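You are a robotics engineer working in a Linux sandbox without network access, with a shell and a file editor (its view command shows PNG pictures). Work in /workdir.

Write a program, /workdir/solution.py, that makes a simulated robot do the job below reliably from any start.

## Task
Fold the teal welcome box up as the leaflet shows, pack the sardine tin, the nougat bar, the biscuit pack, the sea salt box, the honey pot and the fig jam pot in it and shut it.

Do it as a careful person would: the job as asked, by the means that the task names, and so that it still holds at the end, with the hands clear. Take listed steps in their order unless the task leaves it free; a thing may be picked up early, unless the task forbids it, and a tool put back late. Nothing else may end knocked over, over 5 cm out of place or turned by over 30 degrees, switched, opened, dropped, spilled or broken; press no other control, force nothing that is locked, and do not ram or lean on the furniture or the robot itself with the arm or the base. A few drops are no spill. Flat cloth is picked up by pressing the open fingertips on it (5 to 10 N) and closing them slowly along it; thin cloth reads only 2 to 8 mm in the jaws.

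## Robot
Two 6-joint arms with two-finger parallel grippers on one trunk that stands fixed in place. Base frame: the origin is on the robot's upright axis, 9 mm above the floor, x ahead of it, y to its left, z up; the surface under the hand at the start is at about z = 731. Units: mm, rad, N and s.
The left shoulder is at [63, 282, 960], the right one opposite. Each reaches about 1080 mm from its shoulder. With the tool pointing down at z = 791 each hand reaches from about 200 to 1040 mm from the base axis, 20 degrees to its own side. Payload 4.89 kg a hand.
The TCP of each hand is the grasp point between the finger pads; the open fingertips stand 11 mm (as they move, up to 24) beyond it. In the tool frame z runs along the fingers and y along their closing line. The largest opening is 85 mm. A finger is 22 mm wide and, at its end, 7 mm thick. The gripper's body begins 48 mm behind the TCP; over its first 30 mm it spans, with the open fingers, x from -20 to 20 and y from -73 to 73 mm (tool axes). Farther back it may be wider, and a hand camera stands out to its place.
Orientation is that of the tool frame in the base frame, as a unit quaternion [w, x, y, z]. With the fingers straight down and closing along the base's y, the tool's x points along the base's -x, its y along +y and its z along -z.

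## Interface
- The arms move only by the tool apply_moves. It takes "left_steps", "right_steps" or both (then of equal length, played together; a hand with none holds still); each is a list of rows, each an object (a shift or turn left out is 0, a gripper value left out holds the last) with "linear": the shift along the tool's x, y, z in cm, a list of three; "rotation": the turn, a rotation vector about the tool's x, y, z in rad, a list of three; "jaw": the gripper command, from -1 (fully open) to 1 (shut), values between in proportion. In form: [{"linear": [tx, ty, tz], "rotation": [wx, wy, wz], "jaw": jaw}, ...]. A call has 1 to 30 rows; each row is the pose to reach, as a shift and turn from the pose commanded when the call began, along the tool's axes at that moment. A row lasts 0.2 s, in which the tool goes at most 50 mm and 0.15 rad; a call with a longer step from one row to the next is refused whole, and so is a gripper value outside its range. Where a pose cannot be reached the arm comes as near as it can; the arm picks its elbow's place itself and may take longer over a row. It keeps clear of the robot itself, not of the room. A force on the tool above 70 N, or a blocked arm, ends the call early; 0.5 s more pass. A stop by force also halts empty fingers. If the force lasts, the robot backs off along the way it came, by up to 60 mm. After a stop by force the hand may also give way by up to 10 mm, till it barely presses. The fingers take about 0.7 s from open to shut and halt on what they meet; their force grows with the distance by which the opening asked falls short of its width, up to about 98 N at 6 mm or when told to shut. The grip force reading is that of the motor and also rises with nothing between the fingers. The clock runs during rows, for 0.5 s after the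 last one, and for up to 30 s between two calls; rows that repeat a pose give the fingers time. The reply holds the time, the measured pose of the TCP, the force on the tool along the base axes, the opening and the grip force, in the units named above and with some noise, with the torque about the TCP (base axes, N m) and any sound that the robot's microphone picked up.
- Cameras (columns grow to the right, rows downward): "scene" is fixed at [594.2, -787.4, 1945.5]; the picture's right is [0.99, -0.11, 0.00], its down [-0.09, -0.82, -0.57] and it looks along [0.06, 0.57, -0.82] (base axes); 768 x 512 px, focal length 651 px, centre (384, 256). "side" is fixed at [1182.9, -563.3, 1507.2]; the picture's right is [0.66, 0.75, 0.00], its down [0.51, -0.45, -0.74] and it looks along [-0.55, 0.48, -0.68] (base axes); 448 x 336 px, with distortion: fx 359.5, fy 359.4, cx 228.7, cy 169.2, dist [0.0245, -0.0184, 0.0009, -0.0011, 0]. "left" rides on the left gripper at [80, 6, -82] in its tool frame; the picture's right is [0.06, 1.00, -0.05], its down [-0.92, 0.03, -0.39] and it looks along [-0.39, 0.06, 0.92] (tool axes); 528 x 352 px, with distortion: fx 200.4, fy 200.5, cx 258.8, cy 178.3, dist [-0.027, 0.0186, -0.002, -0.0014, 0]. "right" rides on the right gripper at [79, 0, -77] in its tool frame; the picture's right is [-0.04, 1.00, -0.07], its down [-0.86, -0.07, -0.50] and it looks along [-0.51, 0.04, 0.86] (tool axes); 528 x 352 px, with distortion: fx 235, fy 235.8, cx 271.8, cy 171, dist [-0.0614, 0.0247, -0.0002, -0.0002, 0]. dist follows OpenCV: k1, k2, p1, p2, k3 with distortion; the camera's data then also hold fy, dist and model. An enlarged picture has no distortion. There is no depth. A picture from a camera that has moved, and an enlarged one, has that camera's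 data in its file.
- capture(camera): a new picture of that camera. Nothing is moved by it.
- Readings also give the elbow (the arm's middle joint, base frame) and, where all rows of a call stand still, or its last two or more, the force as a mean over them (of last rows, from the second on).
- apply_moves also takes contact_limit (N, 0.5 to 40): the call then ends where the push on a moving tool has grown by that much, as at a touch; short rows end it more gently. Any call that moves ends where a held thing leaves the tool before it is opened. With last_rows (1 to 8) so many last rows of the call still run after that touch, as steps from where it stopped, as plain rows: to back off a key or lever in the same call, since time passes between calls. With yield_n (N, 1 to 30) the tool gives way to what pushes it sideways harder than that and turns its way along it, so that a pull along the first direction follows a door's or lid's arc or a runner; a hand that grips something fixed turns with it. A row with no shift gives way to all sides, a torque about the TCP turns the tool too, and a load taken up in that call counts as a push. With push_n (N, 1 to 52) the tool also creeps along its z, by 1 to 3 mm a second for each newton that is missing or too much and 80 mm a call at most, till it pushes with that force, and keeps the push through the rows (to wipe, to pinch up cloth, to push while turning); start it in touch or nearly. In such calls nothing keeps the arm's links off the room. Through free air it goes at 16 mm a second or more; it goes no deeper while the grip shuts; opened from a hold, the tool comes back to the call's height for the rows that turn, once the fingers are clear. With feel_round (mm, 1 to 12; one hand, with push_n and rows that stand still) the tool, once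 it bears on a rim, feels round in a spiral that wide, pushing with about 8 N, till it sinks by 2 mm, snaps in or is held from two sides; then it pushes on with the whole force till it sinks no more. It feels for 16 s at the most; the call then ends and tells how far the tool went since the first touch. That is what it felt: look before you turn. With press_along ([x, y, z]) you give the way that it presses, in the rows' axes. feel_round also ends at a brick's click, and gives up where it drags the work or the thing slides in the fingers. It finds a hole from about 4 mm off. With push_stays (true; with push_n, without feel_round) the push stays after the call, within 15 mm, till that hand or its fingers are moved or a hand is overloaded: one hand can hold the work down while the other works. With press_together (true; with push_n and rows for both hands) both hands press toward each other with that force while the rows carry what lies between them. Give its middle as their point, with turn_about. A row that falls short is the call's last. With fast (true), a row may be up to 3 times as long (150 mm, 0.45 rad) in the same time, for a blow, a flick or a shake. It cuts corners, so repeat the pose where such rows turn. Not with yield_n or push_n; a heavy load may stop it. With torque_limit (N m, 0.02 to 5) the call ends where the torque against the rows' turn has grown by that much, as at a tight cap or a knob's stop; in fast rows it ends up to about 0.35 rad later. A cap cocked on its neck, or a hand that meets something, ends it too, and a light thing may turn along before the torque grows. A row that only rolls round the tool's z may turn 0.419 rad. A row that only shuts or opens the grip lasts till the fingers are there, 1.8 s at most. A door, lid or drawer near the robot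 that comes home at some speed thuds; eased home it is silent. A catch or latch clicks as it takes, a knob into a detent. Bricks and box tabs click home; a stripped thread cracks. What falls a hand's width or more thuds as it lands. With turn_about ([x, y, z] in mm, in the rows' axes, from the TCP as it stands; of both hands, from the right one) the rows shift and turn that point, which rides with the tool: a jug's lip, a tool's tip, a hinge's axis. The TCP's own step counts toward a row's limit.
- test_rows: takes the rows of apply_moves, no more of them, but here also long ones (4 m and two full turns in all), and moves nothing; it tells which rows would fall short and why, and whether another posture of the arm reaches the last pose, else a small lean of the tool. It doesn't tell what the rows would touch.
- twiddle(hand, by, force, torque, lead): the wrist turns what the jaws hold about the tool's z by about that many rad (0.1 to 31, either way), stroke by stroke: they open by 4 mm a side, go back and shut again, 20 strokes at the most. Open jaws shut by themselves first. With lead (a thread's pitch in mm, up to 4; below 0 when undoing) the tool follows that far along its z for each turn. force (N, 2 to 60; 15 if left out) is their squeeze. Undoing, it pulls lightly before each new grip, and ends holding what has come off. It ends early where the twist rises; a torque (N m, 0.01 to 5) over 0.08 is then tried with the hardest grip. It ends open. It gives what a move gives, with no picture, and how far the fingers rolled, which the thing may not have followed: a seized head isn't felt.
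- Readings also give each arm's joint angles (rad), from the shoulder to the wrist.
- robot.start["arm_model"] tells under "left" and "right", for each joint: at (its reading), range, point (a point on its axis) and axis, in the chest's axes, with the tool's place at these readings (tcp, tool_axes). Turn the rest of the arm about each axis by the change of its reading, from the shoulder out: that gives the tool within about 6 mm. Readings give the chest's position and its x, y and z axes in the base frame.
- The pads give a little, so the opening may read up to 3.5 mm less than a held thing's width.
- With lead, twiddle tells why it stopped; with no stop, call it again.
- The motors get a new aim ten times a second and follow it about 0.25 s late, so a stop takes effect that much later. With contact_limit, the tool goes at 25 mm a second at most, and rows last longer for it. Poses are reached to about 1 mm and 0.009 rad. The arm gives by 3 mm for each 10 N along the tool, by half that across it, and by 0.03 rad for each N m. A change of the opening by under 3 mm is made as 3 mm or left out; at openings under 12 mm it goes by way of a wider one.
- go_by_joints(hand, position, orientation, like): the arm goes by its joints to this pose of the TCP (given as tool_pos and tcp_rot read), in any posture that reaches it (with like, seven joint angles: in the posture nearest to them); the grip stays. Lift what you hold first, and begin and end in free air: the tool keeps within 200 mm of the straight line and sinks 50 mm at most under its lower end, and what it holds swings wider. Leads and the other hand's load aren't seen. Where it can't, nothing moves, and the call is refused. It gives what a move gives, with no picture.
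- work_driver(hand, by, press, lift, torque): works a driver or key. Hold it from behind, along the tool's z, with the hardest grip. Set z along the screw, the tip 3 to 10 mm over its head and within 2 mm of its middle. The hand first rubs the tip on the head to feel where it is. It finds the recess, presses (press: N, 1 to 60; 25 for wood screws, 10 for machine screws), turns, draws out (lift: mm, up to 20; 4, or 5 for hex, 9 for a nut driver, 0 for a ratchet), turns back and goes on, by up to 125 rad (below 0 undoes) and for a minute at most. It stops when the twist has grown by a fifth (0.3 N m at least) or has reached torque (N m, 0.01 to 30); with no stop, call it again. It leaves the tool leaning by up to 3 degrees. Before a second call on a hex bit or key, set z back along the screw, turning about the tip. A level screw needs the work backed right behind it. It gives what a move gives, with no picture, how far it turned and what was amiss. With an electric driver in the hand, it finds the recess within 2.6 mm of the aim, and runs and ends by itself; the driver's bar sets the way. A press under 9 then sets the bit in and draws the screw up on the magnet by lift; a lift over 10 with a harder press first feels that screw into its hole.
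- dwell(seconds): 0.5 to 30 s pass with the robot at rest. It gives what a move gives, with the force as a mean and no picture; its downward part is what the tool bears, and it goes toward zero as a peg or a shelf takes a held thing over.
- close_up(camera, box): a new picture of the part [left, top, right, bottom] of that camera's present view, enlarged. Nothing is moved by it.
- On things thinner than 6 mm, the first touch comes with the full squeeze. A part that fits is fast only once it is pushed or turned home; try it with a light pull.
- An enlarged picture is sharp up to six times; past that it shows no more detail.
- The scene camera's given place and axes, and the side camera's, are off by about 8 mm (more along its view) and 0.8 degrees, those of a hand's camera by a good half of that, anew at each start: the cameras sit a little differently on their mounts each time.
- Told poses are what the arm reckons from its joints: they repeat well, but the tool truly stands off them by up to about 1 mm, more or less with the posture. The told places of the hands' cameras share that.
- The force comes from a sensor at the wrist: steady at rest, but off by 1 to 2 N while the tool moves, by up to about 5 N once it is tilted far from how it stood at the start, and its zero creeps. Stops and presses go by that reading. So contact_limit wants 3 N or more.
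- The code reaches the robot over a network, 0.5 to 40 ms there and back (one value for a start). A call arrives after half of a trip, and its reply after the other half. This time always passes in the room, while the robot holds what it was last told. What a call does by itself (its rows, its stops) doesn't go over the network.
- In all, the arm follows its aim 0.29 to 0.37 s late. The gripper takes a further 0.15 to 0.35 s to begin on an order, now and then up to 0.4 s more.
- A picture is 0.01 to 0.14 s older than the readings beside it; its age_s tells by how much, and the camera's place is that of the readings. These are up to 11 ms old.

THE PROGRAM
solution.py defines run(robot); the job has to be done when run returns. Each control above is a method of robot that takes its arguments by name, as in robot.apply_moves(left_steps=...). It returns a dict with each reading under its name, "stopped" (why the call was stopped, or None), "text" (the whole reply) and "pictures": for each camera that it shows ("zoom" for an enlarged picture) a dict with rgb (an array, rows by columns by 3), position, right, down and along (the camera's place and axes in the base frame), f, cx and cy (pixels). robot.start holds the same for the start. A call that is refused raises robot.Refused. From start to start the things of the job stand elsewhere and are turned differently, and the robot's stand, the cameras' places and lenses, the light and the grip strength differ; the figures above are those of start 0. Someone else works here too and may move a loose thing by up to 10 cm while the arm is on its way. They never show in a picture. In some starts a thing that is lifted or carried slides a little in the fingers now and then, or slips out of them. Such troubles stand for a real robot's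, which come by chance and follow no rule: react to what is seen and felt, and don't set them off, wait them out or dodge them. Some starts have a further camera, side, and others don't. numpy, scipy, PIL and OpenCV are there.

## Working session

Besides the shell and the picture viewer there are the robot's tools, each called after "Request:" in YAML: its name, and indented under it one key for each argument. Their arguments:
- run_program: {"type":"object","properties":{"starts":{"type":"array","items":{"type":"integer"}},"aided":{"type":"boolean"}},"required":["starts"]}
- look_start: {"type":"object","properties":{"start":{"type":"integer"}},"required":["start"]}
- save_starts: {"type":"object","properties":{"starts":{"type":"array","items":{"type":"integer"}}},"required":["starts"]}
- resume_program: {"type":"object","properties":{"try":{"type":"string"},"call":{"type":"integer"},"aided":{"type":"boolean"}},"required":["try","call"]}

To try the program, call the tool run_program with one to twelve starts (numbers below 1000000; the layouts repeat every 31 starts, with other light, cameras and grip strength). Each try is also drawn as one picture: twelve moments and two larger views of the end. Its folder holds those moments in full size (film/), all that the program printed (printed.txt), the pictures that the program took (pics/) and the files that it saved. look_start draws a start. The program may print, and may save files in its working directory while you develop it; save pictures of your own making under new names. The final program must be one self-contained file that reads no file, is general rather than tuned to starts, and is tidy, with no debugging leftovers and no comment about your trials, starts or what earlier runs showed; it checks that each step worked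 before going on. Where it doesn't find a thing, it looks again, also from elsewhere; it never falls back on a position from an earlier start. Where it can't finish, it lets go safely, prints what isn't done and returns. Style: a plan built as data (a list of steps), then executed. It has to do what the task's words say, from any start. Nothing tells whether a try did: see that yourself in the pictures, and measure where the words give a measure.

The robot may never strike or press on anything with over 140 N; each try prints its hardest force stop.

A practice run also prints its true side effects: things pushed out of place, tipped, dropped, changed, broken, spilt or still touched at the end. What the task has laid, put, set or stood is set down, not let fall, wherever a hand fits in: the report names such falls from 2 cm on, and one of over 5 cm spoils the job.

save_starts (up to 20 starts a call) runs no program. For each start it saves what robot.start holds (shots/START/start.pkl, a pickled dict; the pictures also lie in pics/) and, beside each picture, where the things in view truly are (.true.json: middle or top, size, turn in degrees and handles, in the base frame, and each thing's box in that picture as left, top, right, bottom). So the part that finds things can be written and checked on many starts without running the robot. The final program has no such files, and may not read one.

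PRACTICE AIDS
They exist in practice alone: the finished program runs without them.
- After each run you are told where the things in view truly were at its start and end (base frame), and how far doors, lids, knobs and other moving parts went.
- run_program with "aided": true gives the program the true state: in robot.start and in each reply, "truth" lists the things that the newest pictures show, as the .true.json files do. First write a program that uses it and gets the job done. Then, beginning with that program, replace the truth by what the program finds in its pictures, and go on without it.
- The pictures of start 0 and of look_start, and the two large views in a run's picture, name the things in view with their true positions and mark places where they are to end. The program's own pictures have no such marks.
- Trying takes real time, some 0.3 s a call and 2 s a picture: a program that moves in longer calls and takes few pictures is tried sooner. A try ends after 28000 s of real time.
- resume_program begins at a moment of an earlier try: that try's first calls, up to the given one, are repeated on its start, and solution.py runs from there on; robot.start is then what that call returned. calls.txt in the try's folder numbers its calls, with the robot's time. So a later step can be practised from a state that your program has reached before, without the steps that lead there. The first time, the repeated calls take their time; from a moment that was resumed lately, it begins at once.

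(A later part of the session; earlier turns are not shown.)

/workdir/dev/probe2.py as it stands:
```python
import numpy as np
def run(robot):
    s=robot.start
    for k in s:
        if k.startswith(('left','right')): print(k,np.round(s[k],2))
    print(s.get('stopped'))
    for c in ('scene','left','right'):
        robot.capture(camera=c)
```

Request:
resume_program:
  try: "087_start112"
  call: 92

```text
start 112: the program ran to its end; ended at 192 s after 3 calls; force stops 0; side effects: welcome box is still touched; picture: runs/088_start112/film.png
truly, at the start (base frame, mm): teal welcome box middle [816.0, -23.0, 741.0], turned 178.0 degrees; sardine tin middle [754.0, -429.0, 750.0], turned 56.0 degrees; teal welcome box inside top [816.0, -25.0, 743.0], turned 178.0 degrees; nougat bar middle [852.0, 351.0, 751.0], turned -97.0 degrees; biscuit pack middle [971.0, -387.0, 754.0], turned -66.0 degrees; sea salt box middle [784.0, 457.0, 758.0], turned -87.0 degrees; honey pot middle [1078.0, -278.0, 758.0], turned 135.0 degrees; fig jam pot middle [912.0, 477.0, 758.0], turned -153.0 degrees; teal welcome box right lid wing middle [697.0, -240.0, 741.0], turned to 0.0 degrees (shut 90.0, open 0.0); teal welcome box right back ear middle [691.0, -130.0, 741.0], turned to 0.0 degrees (shut 90.0, open 0.0); teal welcome box right front ear middle [699.0, 93.0, 741.0], turned to -0.0 degrees (shut 90.0, open 0.0); teal welcome box lid middle [808.0, -241.0, 741.0], turned to 0.0 degrees (shut 90.0, open 0.0); teal welcome box back wall middle [812.0, -135.0, 741.0], turned to -0.0 degrees (shut 90.0, open 0.0); teal welcome box right side middle [695.0, -19.0, 741.0], turned to 0.0 degrees (shut 90.0, open 0.0); teal welcome box lid flap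 middle [804.0, -342.0, 741.0], turned to 0.0 degrees (shut 90.0, open 0.0); teal welcome box inner wall middle [822.0, 143.0, 741.0], turned to -0.0 degrees (shut 90.0, open 0.0)
truly, at the end (base frame, mm): teal welcome box middle [782.0, -22.0, 741.0], turned 154.0 degrees; sardine tin middle [754.0, -429.0, 750.0], turned 56.0 degrees; teal welcome box inside top [782.0, -23.0, 743.0], turned 154.0 degrees; nougat bar middle [852.0, 351.0, 751.0], turned -97.0 degrees; biscuit pack middle [971.0, -387.0, 754.0], turned -66.0 degrees; sea salt box middle [784.0, 457.0, 758.0], turned -87.0 degrees; honey pot middle [1078.0, -278.0, 758.0], turned 135.0 degrees; fig jam pot middle [912.0, 477.0, 758.0], turned -153.0 degrees; teal welcome box left front ear middle [931.0, 25.0, 765.0], turned to -31.5 degrees (shut 90.0, open 0.0); teal welcome box back wall middle [733.0, -122.0, 741.0], turned to 0.0 degrees (shut 90.0, open 0.0); teal welcome box left side middle [870.0, -65.0, 766.0], turned to 87.7 degrees (shut 90.0, open 0.0); teal welcome box right side middle [695.0, 21.0, 766.0], turned to 87.8 degrees (shut 90.0, open 0.0); teal welcome box left back ear middle [835.0, -167.0, 765.0], turned to -31.5 degrees (shut 90.0, open 0.0); teal welcome box right back ear middle [634.0, -67.0, 765.0], turned to -33.2 degrees (shut 90.0, open 0.0); teal welcome box front wall middle [832.0, 78.0, 741.0], turned to 0.0 degrees (shut 90.0, open 0.0); teal welcome box wall top middle [844.0, 103.0, 741.0], turned to 0.0 degrees (shut 90.0, open 0.0)
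truly, parts that move: teal welcome box right lid wing turns from 90 (shut) to 0 (open) degrees: 0 at the start, 0 to 0 on the way, 0 at the end; teal welcome box right back ear turns from 90 (shut) to 0 (open) degrees: 0 at the start, -65.8 to 0 on the way, -33.2 at the end; teal welcome box right front ear turns from 90 (shut) to 0 (open) degrees: -0 at the start, -65.9 to -0 on the way, -33.2 at the end; teal welcome box lid turns from 90 (shut) to 0 (open) degrees: 0 at the start, 0 to 0 on the way, -0 at the end; teal welcome box back wall turns from 90 (shut) to 0 (open) degrees: -0 at the start, -0 to -0 on the way, 0 at the end; teal welcome box right side turns from 90 (shut) to 0 (open) degrees: 0 at the start, 0 to 158 on the way, 87.8 at the end; teal welcome box lid flap turns from 90 (shut) to 0 (open) degrees: 0 at the start, 0 to 0 on the way, 0 at the end; teal welcome box inner wall turns from 90 (shut) to 0 (open) degrees: -0 at the start, -0 to -0 on the way, 0 at the end
left_tool_pos [9.420e+02 5.000e-01 7.915e+02]
left_tcp_rot [ 0.15  0.23  0.96 -0.04]
left_wrist_force [ 0.3 -0.8 -0.4]
left_torque [0.08 0.04 0.04]
left_width 0.0
left_grasp_force 37.0
left_joint angles [ 0.29  1.33  0.    0.41  2.05  1.52 -0.16]
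left_elbow [ 453.   294.2 1060.1]
right_tool_pos [755.3 -75.6 763.9]
right_tcp_rot [0.06 0.22 0.95 0.21]
right_wrist_force [-1.8  0.1 49.9]
right_still pressing with 50
right_torque [ 0.38  0.09 -0.01]
right_width 0.0
right_grasp_force 35.2
right_joint angles [0.18 0.85 0.   1.54 2.68 1.22 0.69]
right_elbow [ 373.  -357.2 1241.1]
left joints allow a turn about the tool's z of [ 2.79 -3.14]
None
```

```bash
cd /workdir && cp solution.py dev/probe2.py && cp solution_087.py solution.py && ls runs | tail -2
```

```text
087_start123
088_start112
```

```bash
cd /workdir && cp dev/probe2.py solution.py
```

```text
(no output)
```

Request:
resume_program:
  try: "087_start112"
  call: 93

```text
start 112: the program ran to its end; ended at 196 s after 3 calls; force stops 1, the hardest at 70 N; side effects: welcome box is still touched; welcome box left front ear is still touched; picture: runs/089_start112/film.png
truly, at the start (base frame, mm): teal welcome box middle [816.0, -23.0, 741.0], turned 178.0 degrees; sardine tin middle [754.0, -429.0, 750.0], turned 56.0 degrees; teal welcome box inside top [816.0, -25.0, 743.0], turned 178.0 degrees; nougat bar middle [852.0, 351.0, 751.0], turned -97.0 degrees; biscuit pack middle [971.0, -387.0, 754.0], turned -66.0 degrees; sea salt box middle [784.0, 457.0, 758.0], turned -87.0 degrees; honey pot middle [1078.0, -278.0, 758.0], turned 135.0 degrees; fig jam pot middle [912.0, 477.0, 758.0], turned -153.0 degrees; teal welcome box right lid wing middle [697.0, -240.0, 741.0], turned to 0.0 degrees (shut 90.0, open 0.0); teal welcome box right back ear middle [691.0, -130.0, 741.0], turned to 0.0 degrees (shut 90.0, open 0.0); teal welcome box right front ear middle [699.0, 93.0, 741.0], turned to -0.0 degrees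 (shut 90.0, open 0.0); teal welcome box lid middle [808.0, -241.0, 741.0], turned to 0.0 degrees (shut 90.0, open 0.0); teal welcome box back wall middle [812.0, -135.0, 741.0], turned to -0.0 degrees (shut 90.0, open 0.0); teal welcome box right side middle [695.0, -19.0, 741.0], turned to 0.0 degrees (shut 90.0, open 0.0); teal welcome box lid flap middle [804.0, -342.0, 741.0], turned to 0.0 degrees (shut 90.0, open 0.0); teal welcome box inner wall middle [822.0, 143.0, 741.0], turned to -0.0 degrees (shut 90.0, open 0.0)
truly, at the end (base frame, mm): teal welcome box middle [783.0, -28.0, 741.0], turned 151.0 degrees; sardine tin middle [754.0, -429.0, 750.0], turned 56.0 degrees; teal welcome box inside top [782.0, -29.0, 743.0], turned 151.0 degrees; nougat bar middle [852.0, 351.0, 751.0], turned -97.0 degrees; biscuit pack middle [971.0, -387.0, 754.0], turned -66.0 degrees; sea salt box middle [784.0, 457.0, 758.0], turned -87.0 degrees; honey pot middle [1078.0, -278.0, 758.0], turned 135.0 degrees; fig jam pot middle [912.0, 477.0, 758.0], turned -153.0 degrees; teal welcome box left front ear middle [882.0, 13.0, 765.0], turned to 87.3 degrees (shut 90.0, open 0.0); teal welcome box back wall middle [729.0, -125.0, 741.0], turned to 0.0 degrees (shut 90.0, open 0.0); teal welcome box front wall middle [837.0, 69.0, 741.0], turned to 0.1 degrees (shut 90.0, open 0.0); teal welcome box wall top middle [850.0, 94.0, 741.0], turned to 0.0 degrees (shut 90.0, open 0.0); teal welcome box inner wall middle [864.0, 118.0, 741.0], turned to 0.0 degrees (shut 90.0, open 0.0); teal welcome box left side middle [867.0, -75.0, 766.0], turned to 90.4 degrees (shut 90.0, open 0.0); teal welcome box right side middle [697.0, 19.0, 766.0], turned to 87.7 degrees (shut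 90.0, open 0.0); teal welcome box left back ear middle [828.0, -175.0, 766.0], turned to -31.5 degrees (shut 90.0, open 0.0)
truly, parts that move: teal welcome box right lid wing turns from 90 (shut) to 0 (open) degrees: 0 at the start, 0 to 0 on the way, 0 at the end; teal welcome box right back ear turns from 90 (shut) to 0 (open) degrees: 0 at the start, -33.2 to 0 on the way, -33.2 at the end; teal welcome box right front ear turns from 90 (shut) to 0 (open) degrees: -0 at the start, -0 to -0 on the way, -0 at the end; teal welcome box lid turns from 90 (shut) to 0 (open) degrees: 0 at the start, 0 to 0 on the way, 0 at the end; teal welcome box back wall turns from 90 (shut) to 0 (open) degrees: -0 at the start, -0 to -0 on the way, 0 at the end; teal welcome box right side turns from 90 (shut) to 0 (open) degrees: 0 at the start, 0 to 87.8 on the way, 87.7 at the end; teal welcome box lid flap turns from 90 (shut) to 0 (open) degrees: 0 at the start, 0 to 0 on the way, 0 at the end; teal welcome box inner wall turns from 90 (shut) to 0 (open) degrees: -0 at the start, -0 to -0 on the way, 0 at the end
left_tool_pos [868.1  38.  784.4]
left_tcp_rot [ 0.16  0.22  0.96 -0.03]
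left_wrist_force [-0.1 -1.  -0.3]
left_torque [ 0.16 -0.07  0.07]
left_width 0.0
left_grasp_force 37.0
left_joint angles [ 0.28  1.04  0.    1.04  2.41  1.52 -0.17]
left_elbow [ 412.   312.2 1173.1]
right_tool_pos [755.7 -78.  765.6]
right_tcp_rot [0.05 0.22 0.95 0.21]
right_wrist_force [-2.6 -2.8  6.5]
right_torque [0.03 0.14 0.05]
right_width 0.0
right_grasp_force 35.3
right_joint angles [0.18 0.84 0.   1.54 2.67 1.23 0.69]
right_elbow [ 371.  -358.2 1243.1]
left joints allow a turn about the tool's z of [ 2.79 -3.14]
stopped in row 14 (right hand): the force on the tool passed its limit at 70 N (the readings are from after the stop); the commanded pose is now the measured one
```

```bash
cd /workdir && cp solution_087.py solution.py && ls runs/089_start112/pics
```

```text
119_scene.json
119_scene.png
120_left.json
120_left.png
121_right.json
121_right.png
```

```bash
cd /workdir && cmp solution.py solution_087.py && echo restored; grep -n -i leaflet solution.py
```

```text
restored
```

Request:
run_program:
  starts: [124,125,126,127,128,129,130,131,132,133,134,135]

```text
start 124: the program ran to its end; ended at 874 s after 458 calls; force stops 0; side effects: none; picture: runs/090_start124/film.png
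truly, at the start (base frame, mm): teal welcome box middle [733.0, 115.0, 733.0], turned -147.0 degrees; sardine tin middle [670.0, 377.0, 743.0], turned -80.0 degrees; teal welcome box inside top [734.0, 113.0, 734.0], turned -147.0 degrees; nougat bar middle [782.0, -407.0, 742.0], turned 5.0 degrees; biscuit pack middle [744.0, -329.0, 745.0], turned 122.0 degrees; sea salt box middle [598.0, 366.0, 748.0], turned -25.0 degrees; honey pot middle [649.0, 533.0, 749.0], turned 168.0 degrees; fig jam pot middle [857.0, -305.0, 749.0], turned -38.0 degrees; teal welcome box inner wall middle [642.0, 254.0, 733.0], turned to -0.0 degrees (shut 90.0, open 0.0); teal welcome box wall top middle [657.0, 231.0, 733.0], turned to -0.0 degrees (shut 90.0, open 0.0); teal welcome box front wall middle [672.0, 208.0, 733.0], turned to -0.0 degrees (shut 90.0, open 0.0); teal welcome box right front ear middle [570.0, 142.0, 733.0], turned to -0.0 degrees (shut 90.0, open 0.0); teal welcome box left front ear middle [773.0, 275.0, 733.0], turned to -0.0 degrees (shut 90.0, open 0.0); teal welcome box right side middle [632.0, 48.0, 733.0], turned to 0.0 degrees (shut 90.0, open 0.0); teal welcome box left side middle [835.0, 181.0, 733.0], turned to 0.0 degrees (shut 90.0, open 0.0); teal welcome box back wall middle [794.0, 22.0, 733.0], turned to -0.0 degrees (shut 90.0, open 0.0)
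truly, at the end (base frame, mm): teal welcome box middle [742.0, 103.0, 733.0], turned -160.0 degrees; sardine tin middle [769.0, 145.0, 746.0], turned 21.0 degrees; teal welcome box inside top [742.0, 101.0, 734.0], turned -160.0 degrees; nougat bar middle [786.0, 52.0, 745.0], turned 20.0 degrees; biscuit pack middle [687.0, 117.0, 748.0], turned -159.0 degrees; sea salt box middle [703.0, 48.0, 751.0], turned 20.0 degrees; honey pot middle [801.0, 99.0, 752.0], turned 81.0 degrees; fig jam pot middle [746.0, 82.0, 752.0], turned 32.0 degrees; teal welcome box wall top middle [713.0, 181.0, 782.0], turned to 81.0 degrees (shut 90.0, open 0.0); teal welcome box front wall middle [711.0, 184.0, 757.0], turned to 89.5 degrees (shut 90.0, open 0.0); teal welcome box right front ear middle [649.0, 157.0, 757.0], turned to 89.6 degrees (shut 90.0, open 0.0); teal welcome box inner wall middle [714.0, 177.0, 759.0], turned to 98.0 degrees (shut 90.0, open 0.0); teal welcome box lid flap middle [715.0, 173.0, 762.0], turned to 87.1 degrees (shut 90.0, open 0.0); teal welcome box left front ear middle [776.0, 204.0, 757.0], turned to 89.6 degrees (shut 90.0, open 0.0); tennis ball middle [872.0, 479.0, 768.0], turned -95.0 degrees
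truly, parts that move: teal welcome box inner wall turns from 90 (shut) to 0 (open) degrees: -0 at the start, -0 to 107.5 on the way, 98 at the end; teal welcome box wall top turns from 90 (shut) to 0 (open) degrees: -0 at the start, -0 to 98.6 on the way, 81 at the end; teal welcome box front wall turns from 90 (shut) to 0 (open) degrees: -0 at the start, -0 to 90.7 on the way, 89.5 at the end; teal welcome box right front ear turns from 90 (shut) to 0 (open) degrees: -0 at the start, -69.2 to 112.2 on the way, 89.6 at the end; teal welcome box left front ear turns from 90 (shut) to 0 (open) degrees: -0 at the start, -55.5 to 115.2 on the way, 89.6 at the end; teal welcome box right side turns from 90 (shut) to 0 (open) degrees: 0 at the start, 0 to 158.3 on the way, 89.6 at the end; teal welcome box left side turns from 90 (shut) to 0 (open) degrees: 0 at the start, 0 to 154.3 on the way, 89.7 at the end; teal welcome box back wall turns from 90 (shut) to 0 (open) degrees: -0 at the start, -0.2 to 90.5 on the way, 87.4 at the end
The box is folded, packed and shut.

start 125: the program ran to its end; ended at 897 s after 460 calls; force stops 0; side effects: none; picture: runs/090_start125/film.png
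truly, at the start (base frame, mm): teal welcome box middle [829.0, -92.0, 733.0], turned 148.0 degrees; sardine tin middle [986.0, 96.0, 743.0], turned 2.0 degrees; teal welcome box inside top [828.0, -93.0, 735.0], turned 148.0 degrees; nougat bar middle [752.0, -493.0, 744.0], turned -93.0 degrees; biscuit pack middle [956.0, -416.0, 748.0], turned -106.0 degrees; sea salt box middle [796.0, 147.0, 748.0], turned -81.0 degrees; honey pot middle [650.0, -486.0, 751.0], turned 134.0 degrees; fig jam pot middle [793.0, 305.0, 751.0], turned -52.0 degrees; teal welcome box lid flap middle [658.0, -361.0, 733.0], turned to 0.0 degrees (shut 90.0, open 0.0); teal welcome box right lid wing middle [617.0, -219.0, 733.0], turned to 0.0 degrees (shut 90.0, open 0.0); teal welcome box lid middle [713.0, -275.0, 733.0], turned to 0.0 degrees (shut 90.0, open 0.0); teal welcome box right front ear middle [787.0, 68.0, 733.0], turned to -0.0 degrees (shut 90.0, open 0.0); teal welcome box right back ear middle [667.0, -121.0, 733.0], turned to 0.0 degrees (shut 90.0, open 0.0); teal welcome box left lid wing middle [805.0, -338.0, 733.0], turned to 0.0 degrees (shut 90.0, open 0.0); teal welcome box right side middle [726.0, -27.0, 733.0], turned to 0.0 degrees (shut 90.0, open 0.0); teal welcome box back wall middle [769.0, -186.0, 733.0], turned to -0.0 degrees (shut 90.0, open 0.0)
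truly, at the end (base frame, mm): teal welcome box middle [763.0, -65.0, 733.0], turned 163.0 degrees; sardine tin middle [815.0, -47.0, 746.0], turned -17.0 degrees; nougat bar middle [770.0, -132.0, 747.0], turned -17.0 degrees; biscuit pack middle [724.0, -18.0, 751.0], turned 163.0 degrees; sea salt box middle [700.0, -85.0, 751.0], turned -107.0 degrees; honey pot middle [809.0, -98.0, 754.0], turned -169.0 degrees; fig jam pot middle [754.0, -80.0, 754.0], turned -68.0 degrees
truly, parts that move: teal welcome box lid flap turns from 90 (shut) to 0 (open) degrees: 0 at the start, -1.1 to 115.2 on the way, 86.8 at the end; teal welcome box right lid wing turns from 90 (shut) to 0 (open) degrees: 0 at the start, 0 to 131.8 on the way, 87.9 at the end; teal welcome box lid turns from 90 (shut) to 0 (open) degrees: 0 at the start, -1.2 to 92.9 on the way, 92.9 at the end; teal welcome box right front ear turns from 90 (shut) to 0 (open) degrees: -0 at the start, -66.1 to 111.9 on the way, 89.6 at the end; teal welcome box right back ear turns from 90 (shut) to 0 (open) degrees: 0 at the start, -66 to 115.6 on the way, 89.6 at the end; teal welcome box left lid wing turns from 90 (shut) to 0 (open) degrees: 0 at the start, 0 to 168.3 on the way, 90.3 at the end; teal welcome box right side turns from 90 (shut) to 0 (open) degrees: 0 at the start, 0 to 157.9 on the way, 89.3 at the end; teal welcome box back wall turns from 90 (shut) to 0 (open) degrees: -0 at the start, -0 to 90.5 on the way, 87.4 at the end
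The box is folded, packed and shut.

start 126: the program ran to its end; ended at 871 s after 442 calls; force stops 0; side effects: none; picture: runs/090_start126/film.png
truly, at the start (base frame, mm): teal welcome box middle [808.0, -146.0, 735.0], turned 156.0 degrees; sardine tin middle [874.0, -613.0, 744.0], turned 110.0 degrees; teal welcome box inside top [807.0, -148.0, 736.0], turned 156.0 degrees; nougat bar middle [921.0, 161.0, 744.0], turned -59.0 degrees; biscuit pack middle [729.0, -582.0, 748.0], turned -106.0 degrees; sea salt box middle [767.0, 254.0, 749.0], turned -18.0 degrees; honey pot middle [733.0, 169.0, 753.0], turned 155.0 degrees; fig jam pot middle [641.0, -576.0, 753.0], turned 116.0 degrees; teal welcome box lid flap middle [676.0, -436.0, 735.0], turned to 0.0 degrees (shut 90.0, open 0.0); teal welcome box right front ear middle [744.0, 6.0, 735.0], turned to -0.0 degrees (shut 90.0, open 0.0); teal welcome box lid middle [718.0, -344.0, 735.0], turned to 0.0 degrees (shut 90.0, open 0.0); teal welcome box right lid wing middle [615.0, -301.0, 735.0], turned to 0.0 degrees (shut 90.0, open 0.0); teal welcome box right side middle [698.0, -96.0, 735.0], turned to 0.0 degrees (shut 90.0, open 0.0); teal welcome box left lid wing middle [818.0, -393.0, 735.0], turned to 0.0 degrees (shut 90.0, open 0.0); teal welcome box right back ear middle [652.0, -197.0, 735.0], turned to 0.0 degrees (shut 90.0, open 0.0); teal welcome box back wall middle [762.0, -248.0, 735.0], turned to -0.0 degrees (shut 90.0, open 0.0)
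truly, at the end (base frame, mm): teal welcome box middle [766.0, -57.0, 735.0], turned 155.0 degrees; sardine tin middle [817.0, -43.0, 747.0], turned 156.0 degrees; teal welcome box inside top [766.0, -58.0, 736.0], turned 155.0 degrees; nougat bar middle [761.0, -124.0, 747.0], turned -25.0 degrees; biscuit pack middle [734.0, -6.0, 751.0], turned 156.0 degrees; sea salt box middle [701.0, -68.0, 752.0], turned -25.0 degrees; honey pot middle [808.0, -99.0, 756.0], turned 176.0 degrees; fig jam pot middle [761.0, -77.0, 756.0], turned 150.0 degrees
truly, parts that move: teal welcome box lid flap turns from 90 (shut) to 0 (open) degrees: 0 at the start, -2.2 to 116.1 on the way, 86.8 at the end; teal welcome box right front ear turns from 90 (shut) to 0 (open) degrees: -0 at the start, -57.1 to 113.4 on the way, 89.6 at the end; teal welcome box lid turns from 90 (shut) to 0 (open) degrees: 0 at the start, 0 to 92.8 on the way, 92.8 at the end; teal welcome box right lid wing turns from 90 (shut) to 0 (open) degrees: 0 at the start, 0 to 131.5 on the way, 87.9 at the end; teal welcome box right side turns from 90 (shut) to 0 (open) degrees: 0 at the start, 0 to 155.2 on the way, 89.8 at the end; teal welcome box left lid wing turns from 90 (shut) to 0 (open) degrees: 0 at the start, 0 to 167.4 on the way, 89.2 at the end; teal welcome box right back ear turns from 90 (shut) to 0 (open) degrees: 0 at the start, -57.1 to 115.6 on the way, 88.9 at the end; teal welcome box back wall turns from 90 (shut) to 0 (open) degrees: -0 at the start, -0.1 to 90.5 on the way, 87.4 at the end
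The box is folded, packed and shut.

start 127: the program ran to its end; ended at 900 s after 491 calls; force stops 0; side effects: none; picture: runs/090_start127/film.png
truly, at the start (base frame, mm): teal welcome box middle [773.0, 15.0, 735.0], turned 176.0 degrees; sardine tin middle [731.0, 343.0, 744.0], turned -148.0 degrees; teal welcome box inside top [773.0, 14.0, 736.0], turned 176.0 degrees; nougat bar middle [684.0, -384.0, 744.0], turned 159.0 degrees; biscuit pack middle [628.0, -458.0, 748.0], turned -87.0 degrees; sea salt box middle [874.0, -385.0, 750.0], turned 2.0 degrees; honey pot middle [627.0, 311.0, 752.0], turned 121.0 degrees; fig jam pot middle [748.0, 432.0, 752.0], turned 50.0 degrees; teal welcome box right lid wing middle [646.0, -196.0, 735.0], turned to 0.0 degrees (shut 90.0, open 0.0); teal welcome box lid flap middle [749.0, -303.0, 735.0], turned to 0.0 degrees (shut 90.0, open 0.0); teal welcome box right front ear middle [661.0, 137.0, 735.0], turned to -0.0 degrees (shut 90.0, open 0.0); teal welcome box lid middle [757.0, -201.0, 735.0], turned to 0.0 degrees (shut 90.0, open 0.0); teal welcome box right side middle [652.0, 25.0, 735.0], turned to 0.0 degrees (shut 90.0, open 0.0); teal welcome box right back ear middle [644.0, -86.0, 735.0], turned to 0.0 degrees (shut 90.0, open 0.0); teal welcome box inner wall middle [786.0, 181.0, 735.0], turned to -0.0 degrees (shut 90.0, open 0.0); teal welcome box wall top middle [784.0, 154.0, 735.0], turned to -0.0 degrees (shut 90.0, open 0.0)
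truly, at the end (base frame, mm): teal welcome box middle [775.0, 23.0, 735.0], turned 154.0 degrees; sardine tin middle [829.0, 36.0, 747.0], turned 154.0 degrees; teal welcome box inside top [774.0, 22.0, 736.0], turned 154.0 degrees; nougat bar middle [771.0, -43.0, 747.0], turned 154.0 degrees; biscuit pack middle [744.0, 76.0, 751.0], turned -26.0 degrees; sea salt box middle [708.0, 13.0, 753.0], turned -26.0 degrees; honey pot middle [816.0, -16.0, 755.0], turned -106.0 degrees; fig jam pot middle [764.0, 9.0, 755.0], turned 85.0 degrees
truly, parts that move: teal welcome box right lid wing turns from 90 (shut) to 0 (open) degrees: 0 at the start, 0 to 130.5 on the way, 89.6 at the end; teal welcome box lid flap turns from 90 (shut) to 0 (open) degrees: 0 at the start, -1 to 116.4 on the way, 90.1 at the end; teal welcome box right front ear turns from 90 (shut) to 0 (open) degrees: -0 at the start, -68.2 to 112.7 on the way, 89.6 at the end; teal welcome box lid turns from 90 (shut) to 0 (open) degrees: 0 at the start, -1 to 90.1 on the way, 90.1 at the end; teal welcome box right side turns from 90 (shut) to 0 (open) degrees: 0 at the start, 0 to 158.2 on the way, 89.1 at the end; teal welcome box right back ear turns from 90 (shut) to 0 (open) degrees: 0 at the start, -68.2 to 116.3 on the way, 84.3 at the end; teal welcome box inner wall turns from 90 (shut) to 0 (open) degrees: -0 at the start, -0 to 109.3 on the way, 98 at the end; teal welcome box wall top turns from 90 (shut) to 0 (open) degrees: -0 at the start, -0 to 98.6 on the way, 81 at the end
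Trying again: it slipped out of the fingers.
The box is folded, packed and shut.

start 128: the program ran to its end; ended at 873 s after 467 calls; force stops 0; side effects: none; picture: runs/090_start128/film.png
truly, at the start (base frame, mm): teal welcome box middle [764.0, 85.0, 747.0], turned 171.0 degrees; sardine tin middle [898.0, -281.0, 757.0], turned 58.0 degrees; teal welcome box inside top [764.0, 83.0, 749.0], turned 171.0 degrees; nougat bar middle [664.0, 416.0, 757.0], turned 2.0 degrees; biscuit pack middle [985.0, -238.0, 761.0], turned 97.0 degrees; sea salt box middle [675.0, 497.0, 763.0], turned 66.0 degrees; honey pot middle [699.0, -347.0, 764.0], turned -169.0 degrees; fig jam pot middle [762.0, 455.0, 764.0], turned 164.0 degrees; teal welcome box right front ear middle [662.0, 214.0, 747.0], turned to -0.0 degrees (shut 90.0, open 0.0); teal welcome box right lid wing middle [620.0, -116.0, 747.0], turned to 0.0 degrees (shut 90.0, open 0.0); teal welcome box inner wall middle [789.0, 249.0, 747.0], turned to -0.0 degrees (shut 90.0, open 0.0); teal welcome box wall top middle [785.0, 222.0, 747.0], turned to -0.0 degrees (shut 90.0, open 0.0); teal welcome box lid middle [731.0, -130.0, 747.0], turned to 0.0 degrees (shut 90.0, open 0.0); teal welcome box right side middle [644.0, 103.0, 747.0], turned to 0.0 degrees (shut 90.0, open 0.0); teal welcome box front wall middle [781.0, 195.0, 747.0], turned to -0.0 degrees (shut 90.0, open 0.0); teal welcome box lid flap middle [715.0, -230.0, 747.0], turned to 0.0 degrees (shut 90.0, open 0.0)
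truly, at the end (base frame, mm): teal welcome box middle [747.0, 79.0, 747.0], turned 171.0 degrees; sardine tin middle [798.0, 106.0, 760.0], turned -8.0 degrees; nougat bar middle [761.0, 16.0, 760.0], turned -8.0 degrees; biscuit pack middle [703.0, 119.0, 764.0], turned 172.0 degrees; sea salt box middle [687.0, 51.0, 766.0], turned 81.0 degrees; honey pot middle [798.0, 54.0, 767.0], turned -100.0 degrees; fig jam pot middle [741.0, 64.0, 767.0], turned 138.0 degrees; teal welcome box right front ear middle [692.0, 171.0, 772.0], turned to 89.6 degrees (shut 90.0, open 0.0); teal welcome box wall top middle [759.0, 161.0, 797.0], turned to 80.5 degrees (shut 90.0, open 0.0); tennis ball middle [873.0, 404.0, 783.0], turned -93.0 degrees
truly, parts that move: teal welcome box right front ear turns from 90 (shut) to 0 (open) degrees: -0 at the start, -65.5 to 110.2 on the way, 89.6 at the end; teal welcome box right lid wing turns from 90 (shut) to 0 (open) degrees: 0 at the start, 0 to 129.1 on the way, 89.2 at the end; teal welcome box inner wall turns from 90 (shut) to 0 (open) degrees: -0 at the start, -0 to 109.4 on the way, 98.5 at the end; teal welcome box wall top turns from 90 (shut) to 0 (open) degrees: -0 at the start, -0 to 98.8 on the way, 80.5 at the end; teal welcome box lid turns from 90 (shut) to 0 (open) degrees: 0 at the start, -0.1 to 92.3 on the way, 92.3 at the end; teal welcome box right side turns from 90 (shut) to 0 (open) degrees: 0 at the start, 0 to 157.4 on the way, 89.2 at the end; teal welcome box front wall turns from 90 (shut) to 0 (open) degrees: -0 at the start, -0 to 90.8 on the way, 89.5 at the end; teal welcome box lid flap turns from 90 (shut) to 0 (open) degrees: 0 at the start, -1.9 to 116.7 on the way, 87.3 at the end
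The box is folded, packed and shut.

start 129: the program ran to its end; ended at 863 s after 447 calls; force stops 0; side effects: none; picture: runs/090_start129/film.png
truly, at the start (base frame, mm): teal welcome box middle [798.0, 41.0, 742.0], turned 169.0 degrees; sardine tin middle [810.0, -365.0, 753.0], turned -141.0 degrees; teal welcome box inside top [797.0, 39.0, 744.0], turned 169.0 degrees; nougat bar middle [700.0, -348.0, 752.0], turned -55.0 degrees; biscuit pack middle [795.0, -507.0, 755.0], turned -29.0 degrees; sea salt box middle [732.0, 326.0, 759.0], turned -52.0 degrees; honey pot middle [947.0, 237.0, 761.0], turned 71.0 degrees; fig jam pot middle [739.0, 406.0, 761.0], turned 61.0 degrees; teal welcome box right front ear middle [701.0, 175.0, 742.0], turned to -0.0 degrees (shut 90.0, open 0.0); teal welcome box right side middle [679.0, 65.0, 742.0], turned to 0.0 degrees (shut 90.0, open 0.0); teal welcome box right lid wing middle [646.0, -153.0, 742.0], turned to 0.0 degrees (shut 90.0, open 0.0); teal welcome box right back ear middle [657.0, -44.0, 742.0], turned to 0.0 degrees (shut 90.0, open 0.0); teal welcome box lid flap middle [735.0, -272.0, 742.0], turned to 0.0 degrees (shut 90.0, open 0.0); teal welcome box lid middle [755.0, -172.0, 742.0], turned to 0.0 degrees (shut 90.0, open 0.0); teal welcome box front wall middle [819.0, 150.0, 742.0], turned to -0.0 degrees (shut 90.0, open 0.0); teal welcome box wall top middle [825.0, 177.0, 742.0], turned to -0.0 degrees (shut 90.0, open 0.0)
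truly, at the end (base frame, mm): teal welcome box middle [774.0, 38.0, 742.0], turned 148.0 degrees; sardine tin middle [827.0, 40.0, 756.0], turned 148.0 degrees; teal welcome box inside top [773.0, 37.0, 744.0], turned 148.0 degrees; nougat bar middle [762.0, -28.0, 755.0], turned -32.0 degrees; biscuit pack middle [749.0, 94.0, 758.0], turned -32.0 degrees; sea salt box middle [707.0, 35.0, 762.0], turned -32.0 degrees; honey pot middle [808.0, -10.0, 764.0], turned 141.0 degrees; fig jam pot middle [758.0, 22.0, 764.0], turned 74.0 degrees
truly, parts that move: teal welcome box right front ear turns from 90 (shut) to 0 (open) degrees: -0 at the start, -64.2 to 111.8 on the way, 89.6 at the end; teal welcome box right side turns from 90 (shut) to 0 (open) degrees: 0 at the start, 0 to 157.3 on the way, 89.2 at the end; teal welcome box right lid wing turns from 90 (shut) to 0 (open) degrees: 0 at the start, 0 to 151.9 on the way, 88.7 at the end; teal welcome box right back ear turns from 90 (shut) to 0 (open) degrees: 0 at the start, -64.2 to 113.7 on the way, 82.2 at the end; teal welcome box lid flap turns from 90 (shut) to 0 (open) degrees: 0 at the start, -2 to 115.2 on the way, 87.3 at the end; teal welcome box lid turns from 90 (shut) to 0 (open) degrees: 0 at the start, 0 to 92.3 on the way, 92.3 at the end; teal welcome box front wall turns from 90 (shut) to 0 (open) degrees: -0 at the start, -0 to 90.8 on the way, 89.5 at the end; teal welcome box wall top turns from 90 (shut) to 0 (open) degrees: -0 at the start, -0 to 98.7 on the way, 80.5 at the end
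The box is folded, packed and shut.

start 130: the program ran to its end; ended at 865 s after 432 calls; force stops 0; side effects: none; picture: runs/090_start130/film.png
truly, at the start (base frame, mm): teal welcome box middle [718.0, 176.0, 736.0], turned -166.0 degrees; sardine tin middle [953.0, -217.0, 746.0], turned -134.0 degrees; teal welcome box inside top [718.0, 174.0, 737.0], turned -166.0 degrees; nougat bar middle [862.0, -396.0, 745.0], turned -3.0 degrees; biscuit pack middle [753.0, -229.0, 749.0], turned 75.0 degrees; sea salt box middle [709.0, 551.0, 752.0], turned -16.0 degrees; honey pot middle [631.0, 445.0, 752.0], turned -144.0 degrees; fig jam pot middle [579.0, 370.0, 752.0], turned -96.0 degrees; teal welcome box right front ear middle [574.0, 256.0, 736.0], turned to -0.0 degrees (shut 90.0, open 0.0); teal welcome box right side middle [600.0, 147.0, 736.0], turned to 0.0 degrees (shut 90.0, open 0.0); teal welcome box front wall middle [691.0, 284.0, 736.0], turned to -0.0 degrees (shut 90.0, open 0.0); teal welcome box wall top middle [685.0, 311.0, 736.0], turned to -0.0 degrees (shut 90.0, open 0.0); teal welcome box right lid wing middle [662.0, -65.0, 736.0], turned to 0.0 degrees (shut 90.0, open 0.0); teal welcome box inner wall middle [678.0, 338.0, 736.0], turned to -0.0 degrees (shut 90.0, open 0.0); teal welcome box lid flap middle [794.0, -134.0, 736.0], turned to 0.0 degrees (shut 90.0, open 0.0); teal welcome box right back ear middle [627.0, 40.0, 736.0], turned to 0.0 degrees (shut 90.0, open 0.0)
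truly, at the end (base frame, mm): teal welcome box middle [718.0, 171.0, 736.0], turned -167.0 degrees; sardine tin middle [755.0, 212.0, 749.0], turned -168.0 degrees; teal welcome box inside top [719.0, 169.0, 737.0], turned -167.0 degrees; nougat bar middle [755.0, 117.0, 748.0], turned 13.0 degrees; biscuit pack middle [665.0, 191.0, 752.0], turned 13.0 degrees; sea salt box middle [672.0, 122.0, 755.0], turned 13.0 degrees; honey pot middle [776.0, 167.0, 755.0], turned 137.0 degrees; fig jam pot middle [719.0, 153.0, 755.0], turned -114.0 degrees; teal welcome box wall top middle [700.0, 252.0, 786.0], turned to 81.0 degrees (shut 90.0, open 0.0); teal welcome box right front ear middle [634.0, 237.0, 761.0], turned to 89.6 degrees (shut 90.0, open 0.0); teal welcome box front wall middle [699.0, 255.0, 761.0], turned to 89.5 degrees (shut 90.0, open 0.0); teal welcome box lid flap middle [702.0, 244.0, 764.0], turned to 86.9 degrees (shut 90.0, open 0.0); teal welcome box inner wall middle [701.0, 248.0, 762.0], turned to 98.1 degrees (shut 90.0, open 0.0); tennis ball middle [794.0, 468.0, 771.0], turned -131.0 degrees; teal welcome box left front ear middle [766.0, 267.0, 761.0], turned to 89.6 degrees (shut 90.0, open 0.0); teal welcome box lid middle [720.0, 164.0, 785.0], turned to 92.8 degrees (shut 90.0, open 0.0)
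truly, parts that move: teal welcome box right front ear turns from 90 (shut) to 0 (open) degrees: -0 at the start, -70.5 to 113.6 on the way, 89.6 at the end; teal welcome box right side turns from 90 (shut) to 0 (open) degrees: 0 at the start, 0 to 159.1 on the way, 89.3 at the end; teal welcome box front wall turns from 90 (shut) to 0 (open) degrees: -0 at the start, -0 to 90.7 on the way, 89.5 at the end; teal welcome box wall top turns from 90 (shut) to 0 (open) degrees: -0 at the start, -0 to 98.6 on the way, 81 at the end; teal welcome box right lid wing turns from 90 (shut) to 0 (open) degrees: 0 at the start, 0 to 130.5 on the way, 88.8 at the end; teal welcome box inner wall turns from 90 (shut) to 0 (open) degrees: -0 at the start, -0 to 108.5 on the way, 98.1 at the end; teal welcome box lid flap turns from 90 (shut) to 0 (open) degrees: 0 at the start, -2.3 to 116.7 on the way, 86.9 at the end; teal welcome box right back ear turns from 90 (shut) to 0 (open) degrees: 0 at the start, -70.4 to 115.9 on the way, 83.4 at the end
The box is folded, packed and shut.

start 131: the program ran to its end; ended at 900 s after 488 calls; force stops 0; side effects: none; picture: runs/090_start131/film.png
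truly, at the start (base frame, mm): teal welcome box middle [767.0, 137.0, 751.0], turned -168.0 degrees; sardine tin middle [714.0, 361.0, 761.0], turned -15.0 degrees; teal welcome box inside top [768.0, 136.0, 752.0], turned -168.0 degrees; nougat bar middle [697.0, -356.0, 761.0], turned 28.0 degrees; biscuit pack middle [828.0, 496.0, 765.0], turned 28.0 degrees; sea salt box middle [921.0, -230.0, 765.0], turned -29.0 degrees; honey pot middle [837.0, -313.0, 769.0], turned 2.0 degrees; fig jam pot middle [877.0, 403.0, 769.0], turned 139.0 degrees; teal welcome box inner wall middle [733.0, 300.0, 751.0], turned to -0.0 degrees (shut 90.0, open 0.0); teal welcome box wall top middle [739.0, 273.0, 751.0], turned to -0.0 degrees (shut 90.0, open 0.0); teal welcome box right lid wing middle [704.0, -101.0, 751.0], turned to 0.0 degrees (shut 90.0, open 0.0); teal welcome box front wall middle [744.0, 246.0, 751.0], turned to -0.0 degrees (shut 90.0, open 0.0); teal welcome box right front ear middle [626.0, 222.0, 751.0], turned to -0.0 degrees (shut 90.0, open 0.0); teal welcome box lid flap middle [833.0, -175.0, 751.0], turned to 0.0 degrees (shut 90.0, open 0.0); teal welcome box left front ear middle [863.0, 272.0, 751.0], turned to -0.0 degrees (shut 90.0, open 0.0); teal welcome box right back ear middle [672.0, 4.0, 751.0], turned to 0.0 degrees (shut 90.0, open 0.0)
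truly, at the end (base frame, mm): teal welcome box middle [767.0, 133.0, 751.0], turned -172.0 degrees; sardine tin middle [807.0, 169.0, 764.0], turned 7.0 degrees; teal welcome box inside top [768.0, 131.0, 752.0], turned -172.0 degrees; nougat bar middle [799.0, 75.0, 764.0], turned 7.0 degrees; biscuit pack middle [714.0, 158.0, 768.0], turned 7.0 degrees; fig jam pot middle [767.0, 114.0, 772.0], turned 117.0 degrees; teal welcome box wall top middle [756.0, 215.0, 801.0], turned to 80.7 degrees (shut 90.0, open 0.0); teal welcome box right front ear middle [689.0, 206.0, 776.0], turned to 89.6 degrees (shut 90.0, open 0.0); teal welcome box front wall middle [756.0, 219.0, 776.0], turned to 89.5 degrees (shut 90.0, open 0.0); teal welcome box lid flap middle [757.0, 207.0, 780.0], turned to 87.1 degrees (shut 90.0, open 0.0); teal welcome box inner wall middle [757.0, 212.0, 777.0], turned to 98.4 degrees (shut 90.0, open 0.0)
truly, parts that move: teal welcome box inner wall turns from 90 (shut) to 0 (open) degrees: -0 at the start, -0 to 108.5 on the way, 98.4 at the end; teal welcome box wall top turns from 90 (shut) to 0 (open) degrees: -0 at the start, -0 to 98.7 on the way, 80.7 at the end; teal welcome box right lid wing turns from 90 (shut) to 0 (open) degrees: 0 at the start, 0 to 129.5 on the way, 89.3 at the end; teal welcome box front wall turns from 90 (shut) to 0 (open) degrees: -0 at the start, -0 to 90.7 on the way, 89.5 at the end; teal welcome box right front ear turns from 90 (shut) to 0 (open) degrees: -0 at the start, -69.9 to 110.8 on the way, 89.6 at the end; teal welcome box lid flap turns from 90 (shut) to 0 (open) degrees: 0 at the start, -2.3 to 116.5 on the way, 87.1 at the end; teal welcome box left front ear turns from 90 (shut) to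 0 (open) degrees: -0 at the start, -63.7 to 115.8 on the way, 89.6 at the end; teal welcome box right back ear turns from 90 (shut) to 0 (open) degrees: 0 at the start, -69.8 to 116 on the way, 84.1 at the end
Trying again: it slipped out of the fingers.
The box is folded, packed and shut.

start 132: the program ran to its end; ended at 955 s after 527 calls; force stops 0; side effects: none; picture: runs/090_start132/film.png
truly, at the start (base frame, mm): teal welcome box middle [766.0, 94.0, 743.0], turned 165.0 degrees; sardine tin middle [1032.0, 308.0, 753.0], turned -3.0 degrees; teal welcome box inside top [766.0, 92.0, 744.0], turned 165.0 degrees; nougat bar middle [881.0, -466.0, 752.0], turned 13.0 degrees; biscuit pack middle [845.0, 335.0, 757.0], turned 149.0 degrees; sea salt box middle [922.0, -155.0, 758.0], turned 169.0 degrees; honey pot middle [795.0, 427.0, 759.0], turned -42.0 degrees; fig jam pot middle [652.0, -294.0, 759.0], turned -98.0 degrees; teal welcome box lid flap middle [686.0, -214.0, 743.0], turned to 0.0 degrees (shut 90.0, open 0.0); teal welcome box right front ear middle [678.0, 233.0, 743.0], turned to -0.0 degrees (shut 90.0, open 0.0); teal welcome box lid middle [711.0, -116.0, 743.0], turned to -0.0 degrees (shut 90.0, open 0.0); teal welcome box left lid wing middle [818.0, -147.0, 743.0], turned to 0.0 degrees (shut 90.0, open 0.0); teal welcome box right lid wing middle [603.0, -91.0, 743.0], turned to 0.0 degrees (shut 90.0, open 0.0); teal welcome box inner wall middle [808.0, 255.0, 743.0], turned to -0.0 degrees (shut 90.0, open 0.0); teal welcome box wall top middle [801.0, 229.0, 743.0], turned to -0.0 degrees (shut 90.0, open 0.0); teal welcome box front wall middle [794.0, 202.0, 743.0], turned to -0.0 degrees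 (shut 90.0, open 0.0)
truly, at the end (base frame, mm): teal welcome box middle [755.0, 81.0, 743.0], turned -178.0 degrees; sardine tin middle [795.0, 113.0, 756.0], turned 1.0 degrees; teal welcome box inside top [755.0, 80.0, 744.0], turned -178.0 degrees; biscuit pack middle [704.0, 113.0, 760.0], turned -178.0 degrees; sea salt box middle [700.0, 41.0, 761.0], turned -178.0 degrees; honey pot middle [812.0, 63.0, 762.0], turned -128.0 degrees; fig jam pot middle [754.0, 59.0, 762.0], turned -52.0 degrees; teal welcome box wall top middle [752.0, 165.0, 792.0], turned to 80.8 degrees (shut 90.0, open 0.0); teal welcome box right front ear middle [685.0, 163.0, 767.0], turned to 89.6 degrees (shut 90.0, open 0.0); teal welcome box front wall middle [752.0, 168.0, 767.0], turned to 89.5 degrees (shut 90.0, open 0.0); teal welcome box lid flap middle [753.0, 157.0, 772.0], turned to 87.3 degrees (shut 90.0, open 0.0); teal welcome box inner wall middle [753.0, 161.0, 769.0], turned to 98.3 degrees (shut 90.0, open 0.0)
truly, parts that move: teal welcome box lid flap turns from 90 (shut) to 0 (open) degrees: 0 at the start, -2.7 to 117.2 on the way, 87.3 at the end; teal welcome box right front ear turns from 90 (shut) to 0 (open) degrees: -0 at the start, -72.9 to 112.9 on the way, 89.6 at the end; teal welcome box lid turns from 90 (shut) to 0 (open) degrees: -0 at the start, -0.1 to 92.3 on the way, 92.3 at the end; teal welcome box left lid wing turns from 90 (shut) to 0 (open) degrees: 0 at the start, 0 to 134.9 on the way, 90.2 at the end; teal welcome box right lid wing turns from 90 (shut) to 0 (open) degrees: 0 at the start, 0 to 128.6 on the way, 88.8 at the end; teal welcome box inner wall turns from 90 (shut) to 0 (open) degrees: -0 at the start, -0 to 108.7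 on the way, 98.3 at the end; teal welcome box wall top turns from 90 (shut) to 0 (open) degrees: -0 at the start, -0 to 98.7 on the way, 80.8 at the end; teal welcome box front wall turns from 90 (shut) to 0 (open) degrees: -0 at the start, -0 to 90.8 on the way, 89.5 at the end
The box is folded, packed and shut.

start 133: the program ran to its end; ended at 938 s after 484 calls; force stops 0; side effects: none; picture: runs/090_start133/film.png
truly, at the start (base frame, mm): teal welcome box middle [772.0, 17.0, 740.0], turned 175.0 degrees; sardine tin middle [690.0, 272.0, 749.0], turned 71.0 degrees; teal welcome box inside top [772.0, 15.0, 741.0], turned 175.0 degrees; nougat bar middle [921.0, -416.0, 749.0], turned 34.0 degrees; biscuit pack middle [1007.0, -448.0, 753.0], turned -17.0 degrees; sea salt box middle [799.0, -402.0, 756.0], turned 175.0 degrees; honey pot middle [813.0, 264.0, 758.0], turned 157.0 degrees; fig jam pot middle [655.0, 383.0, 758.0], turned 93.0 degrees; teal welcome box right front ear middle [662.0, 140.0, 740.0], turned to -0.0 degrees (shut 90.0, open 0.0); teal welcome box lid flap middle [743.0, -301.0, 740.0], turned to 0.0 degrees (shut 90.0, open 0.0); teal welcome box right side middle [651.0, 28.0, 740.0], turned to 0.0 degrees (shut 90.0, open 0.0); teal welcome box right lid wing middle [641.0, -193.0, 740.0], turned to 0.0 degrees (shut 90.0, open 0.0); teal welcome box lid middle [752.0, -200.0, 740.0], turned to 0.0 degrees (shut 90.0, open 0.0); teal welcome box wall top middle [784.0, 155.0, 740.0], turned to -0.0 degrees (shut 90.0, open 0.0); teal welcome box front wall middle [782.0, 128.0, 740.0], turned to -0.0 degrees (shut 90.0, open 0.0); teal welcome box inner wall middle [787.0, 183.0, 740.0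], turned to -0.0 degrees (shut 90.0, open 0.0)
truly, at the end (base frame, mm): teal welcome box middle [733.0, -19.0, 740.0], turned 174.0 degrees; sardine tin middle [779.0, 8.0, 752.0], turned -7.0 degrees; teal welcome box inside top [733.0, -21.0, 741.0], turned 174.0 degrees; honey pot middle [787.0, -39.0, 761.0], turned 65.0 degrees; fig jam pot middle [727.0, -36.0, 761.0], turned 73.0 degrees
truly, parts that move: teal welcome box right front ear turns from 90 (shut) to 0 (open) degrees: -0 at the start, -63 to 112.9 on the way, 89.6 at the end; teal welcome box lid flap turns from 90 (shut) to 0 (open) degrees: 0 at the start, -1.3 to 116.1 on the way, 87.1 at the end; teal welcome box right side turns from 90 (shut) to 0 (open) degrees: 0 at the start, 0 to 157.2 on the way, 89.2 at the end; teal welcome box right lid wing turns from 90 (shut) to 0 (open) degrees: 0 at the start, 0 to 132.2 on the way, 89.6 at the end; teal welcome box lid turns from 90 (shut) to 0 (open) degrees: 0 at the start, -1.1 to 92.5 on the way, 92.5 at the end; teal welcome box wall top turns from 90 (shut) to 0 (open) degrees: -0 at the start, -0 to 98.3 on the way, 81.2 at the end; teal welcome box front wall turns from 90 (shut) to 0 (open) degrees: -0 at the start, -0 to 90.7 on the way, 89.5 at the end; teal welcome box inner wall turns from 90 (shut) to 0 (open) degrees: -0 at the start, -0 to 109 on the way, 97.8 at the end
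Trying again: it slipped out of the fingers.
The box is folded, packed and shut.

start 134: the program ran to its end; ended at 876 s after 458 calls; force stops 0; side effects: none; picture: runs/090_start134/film.png
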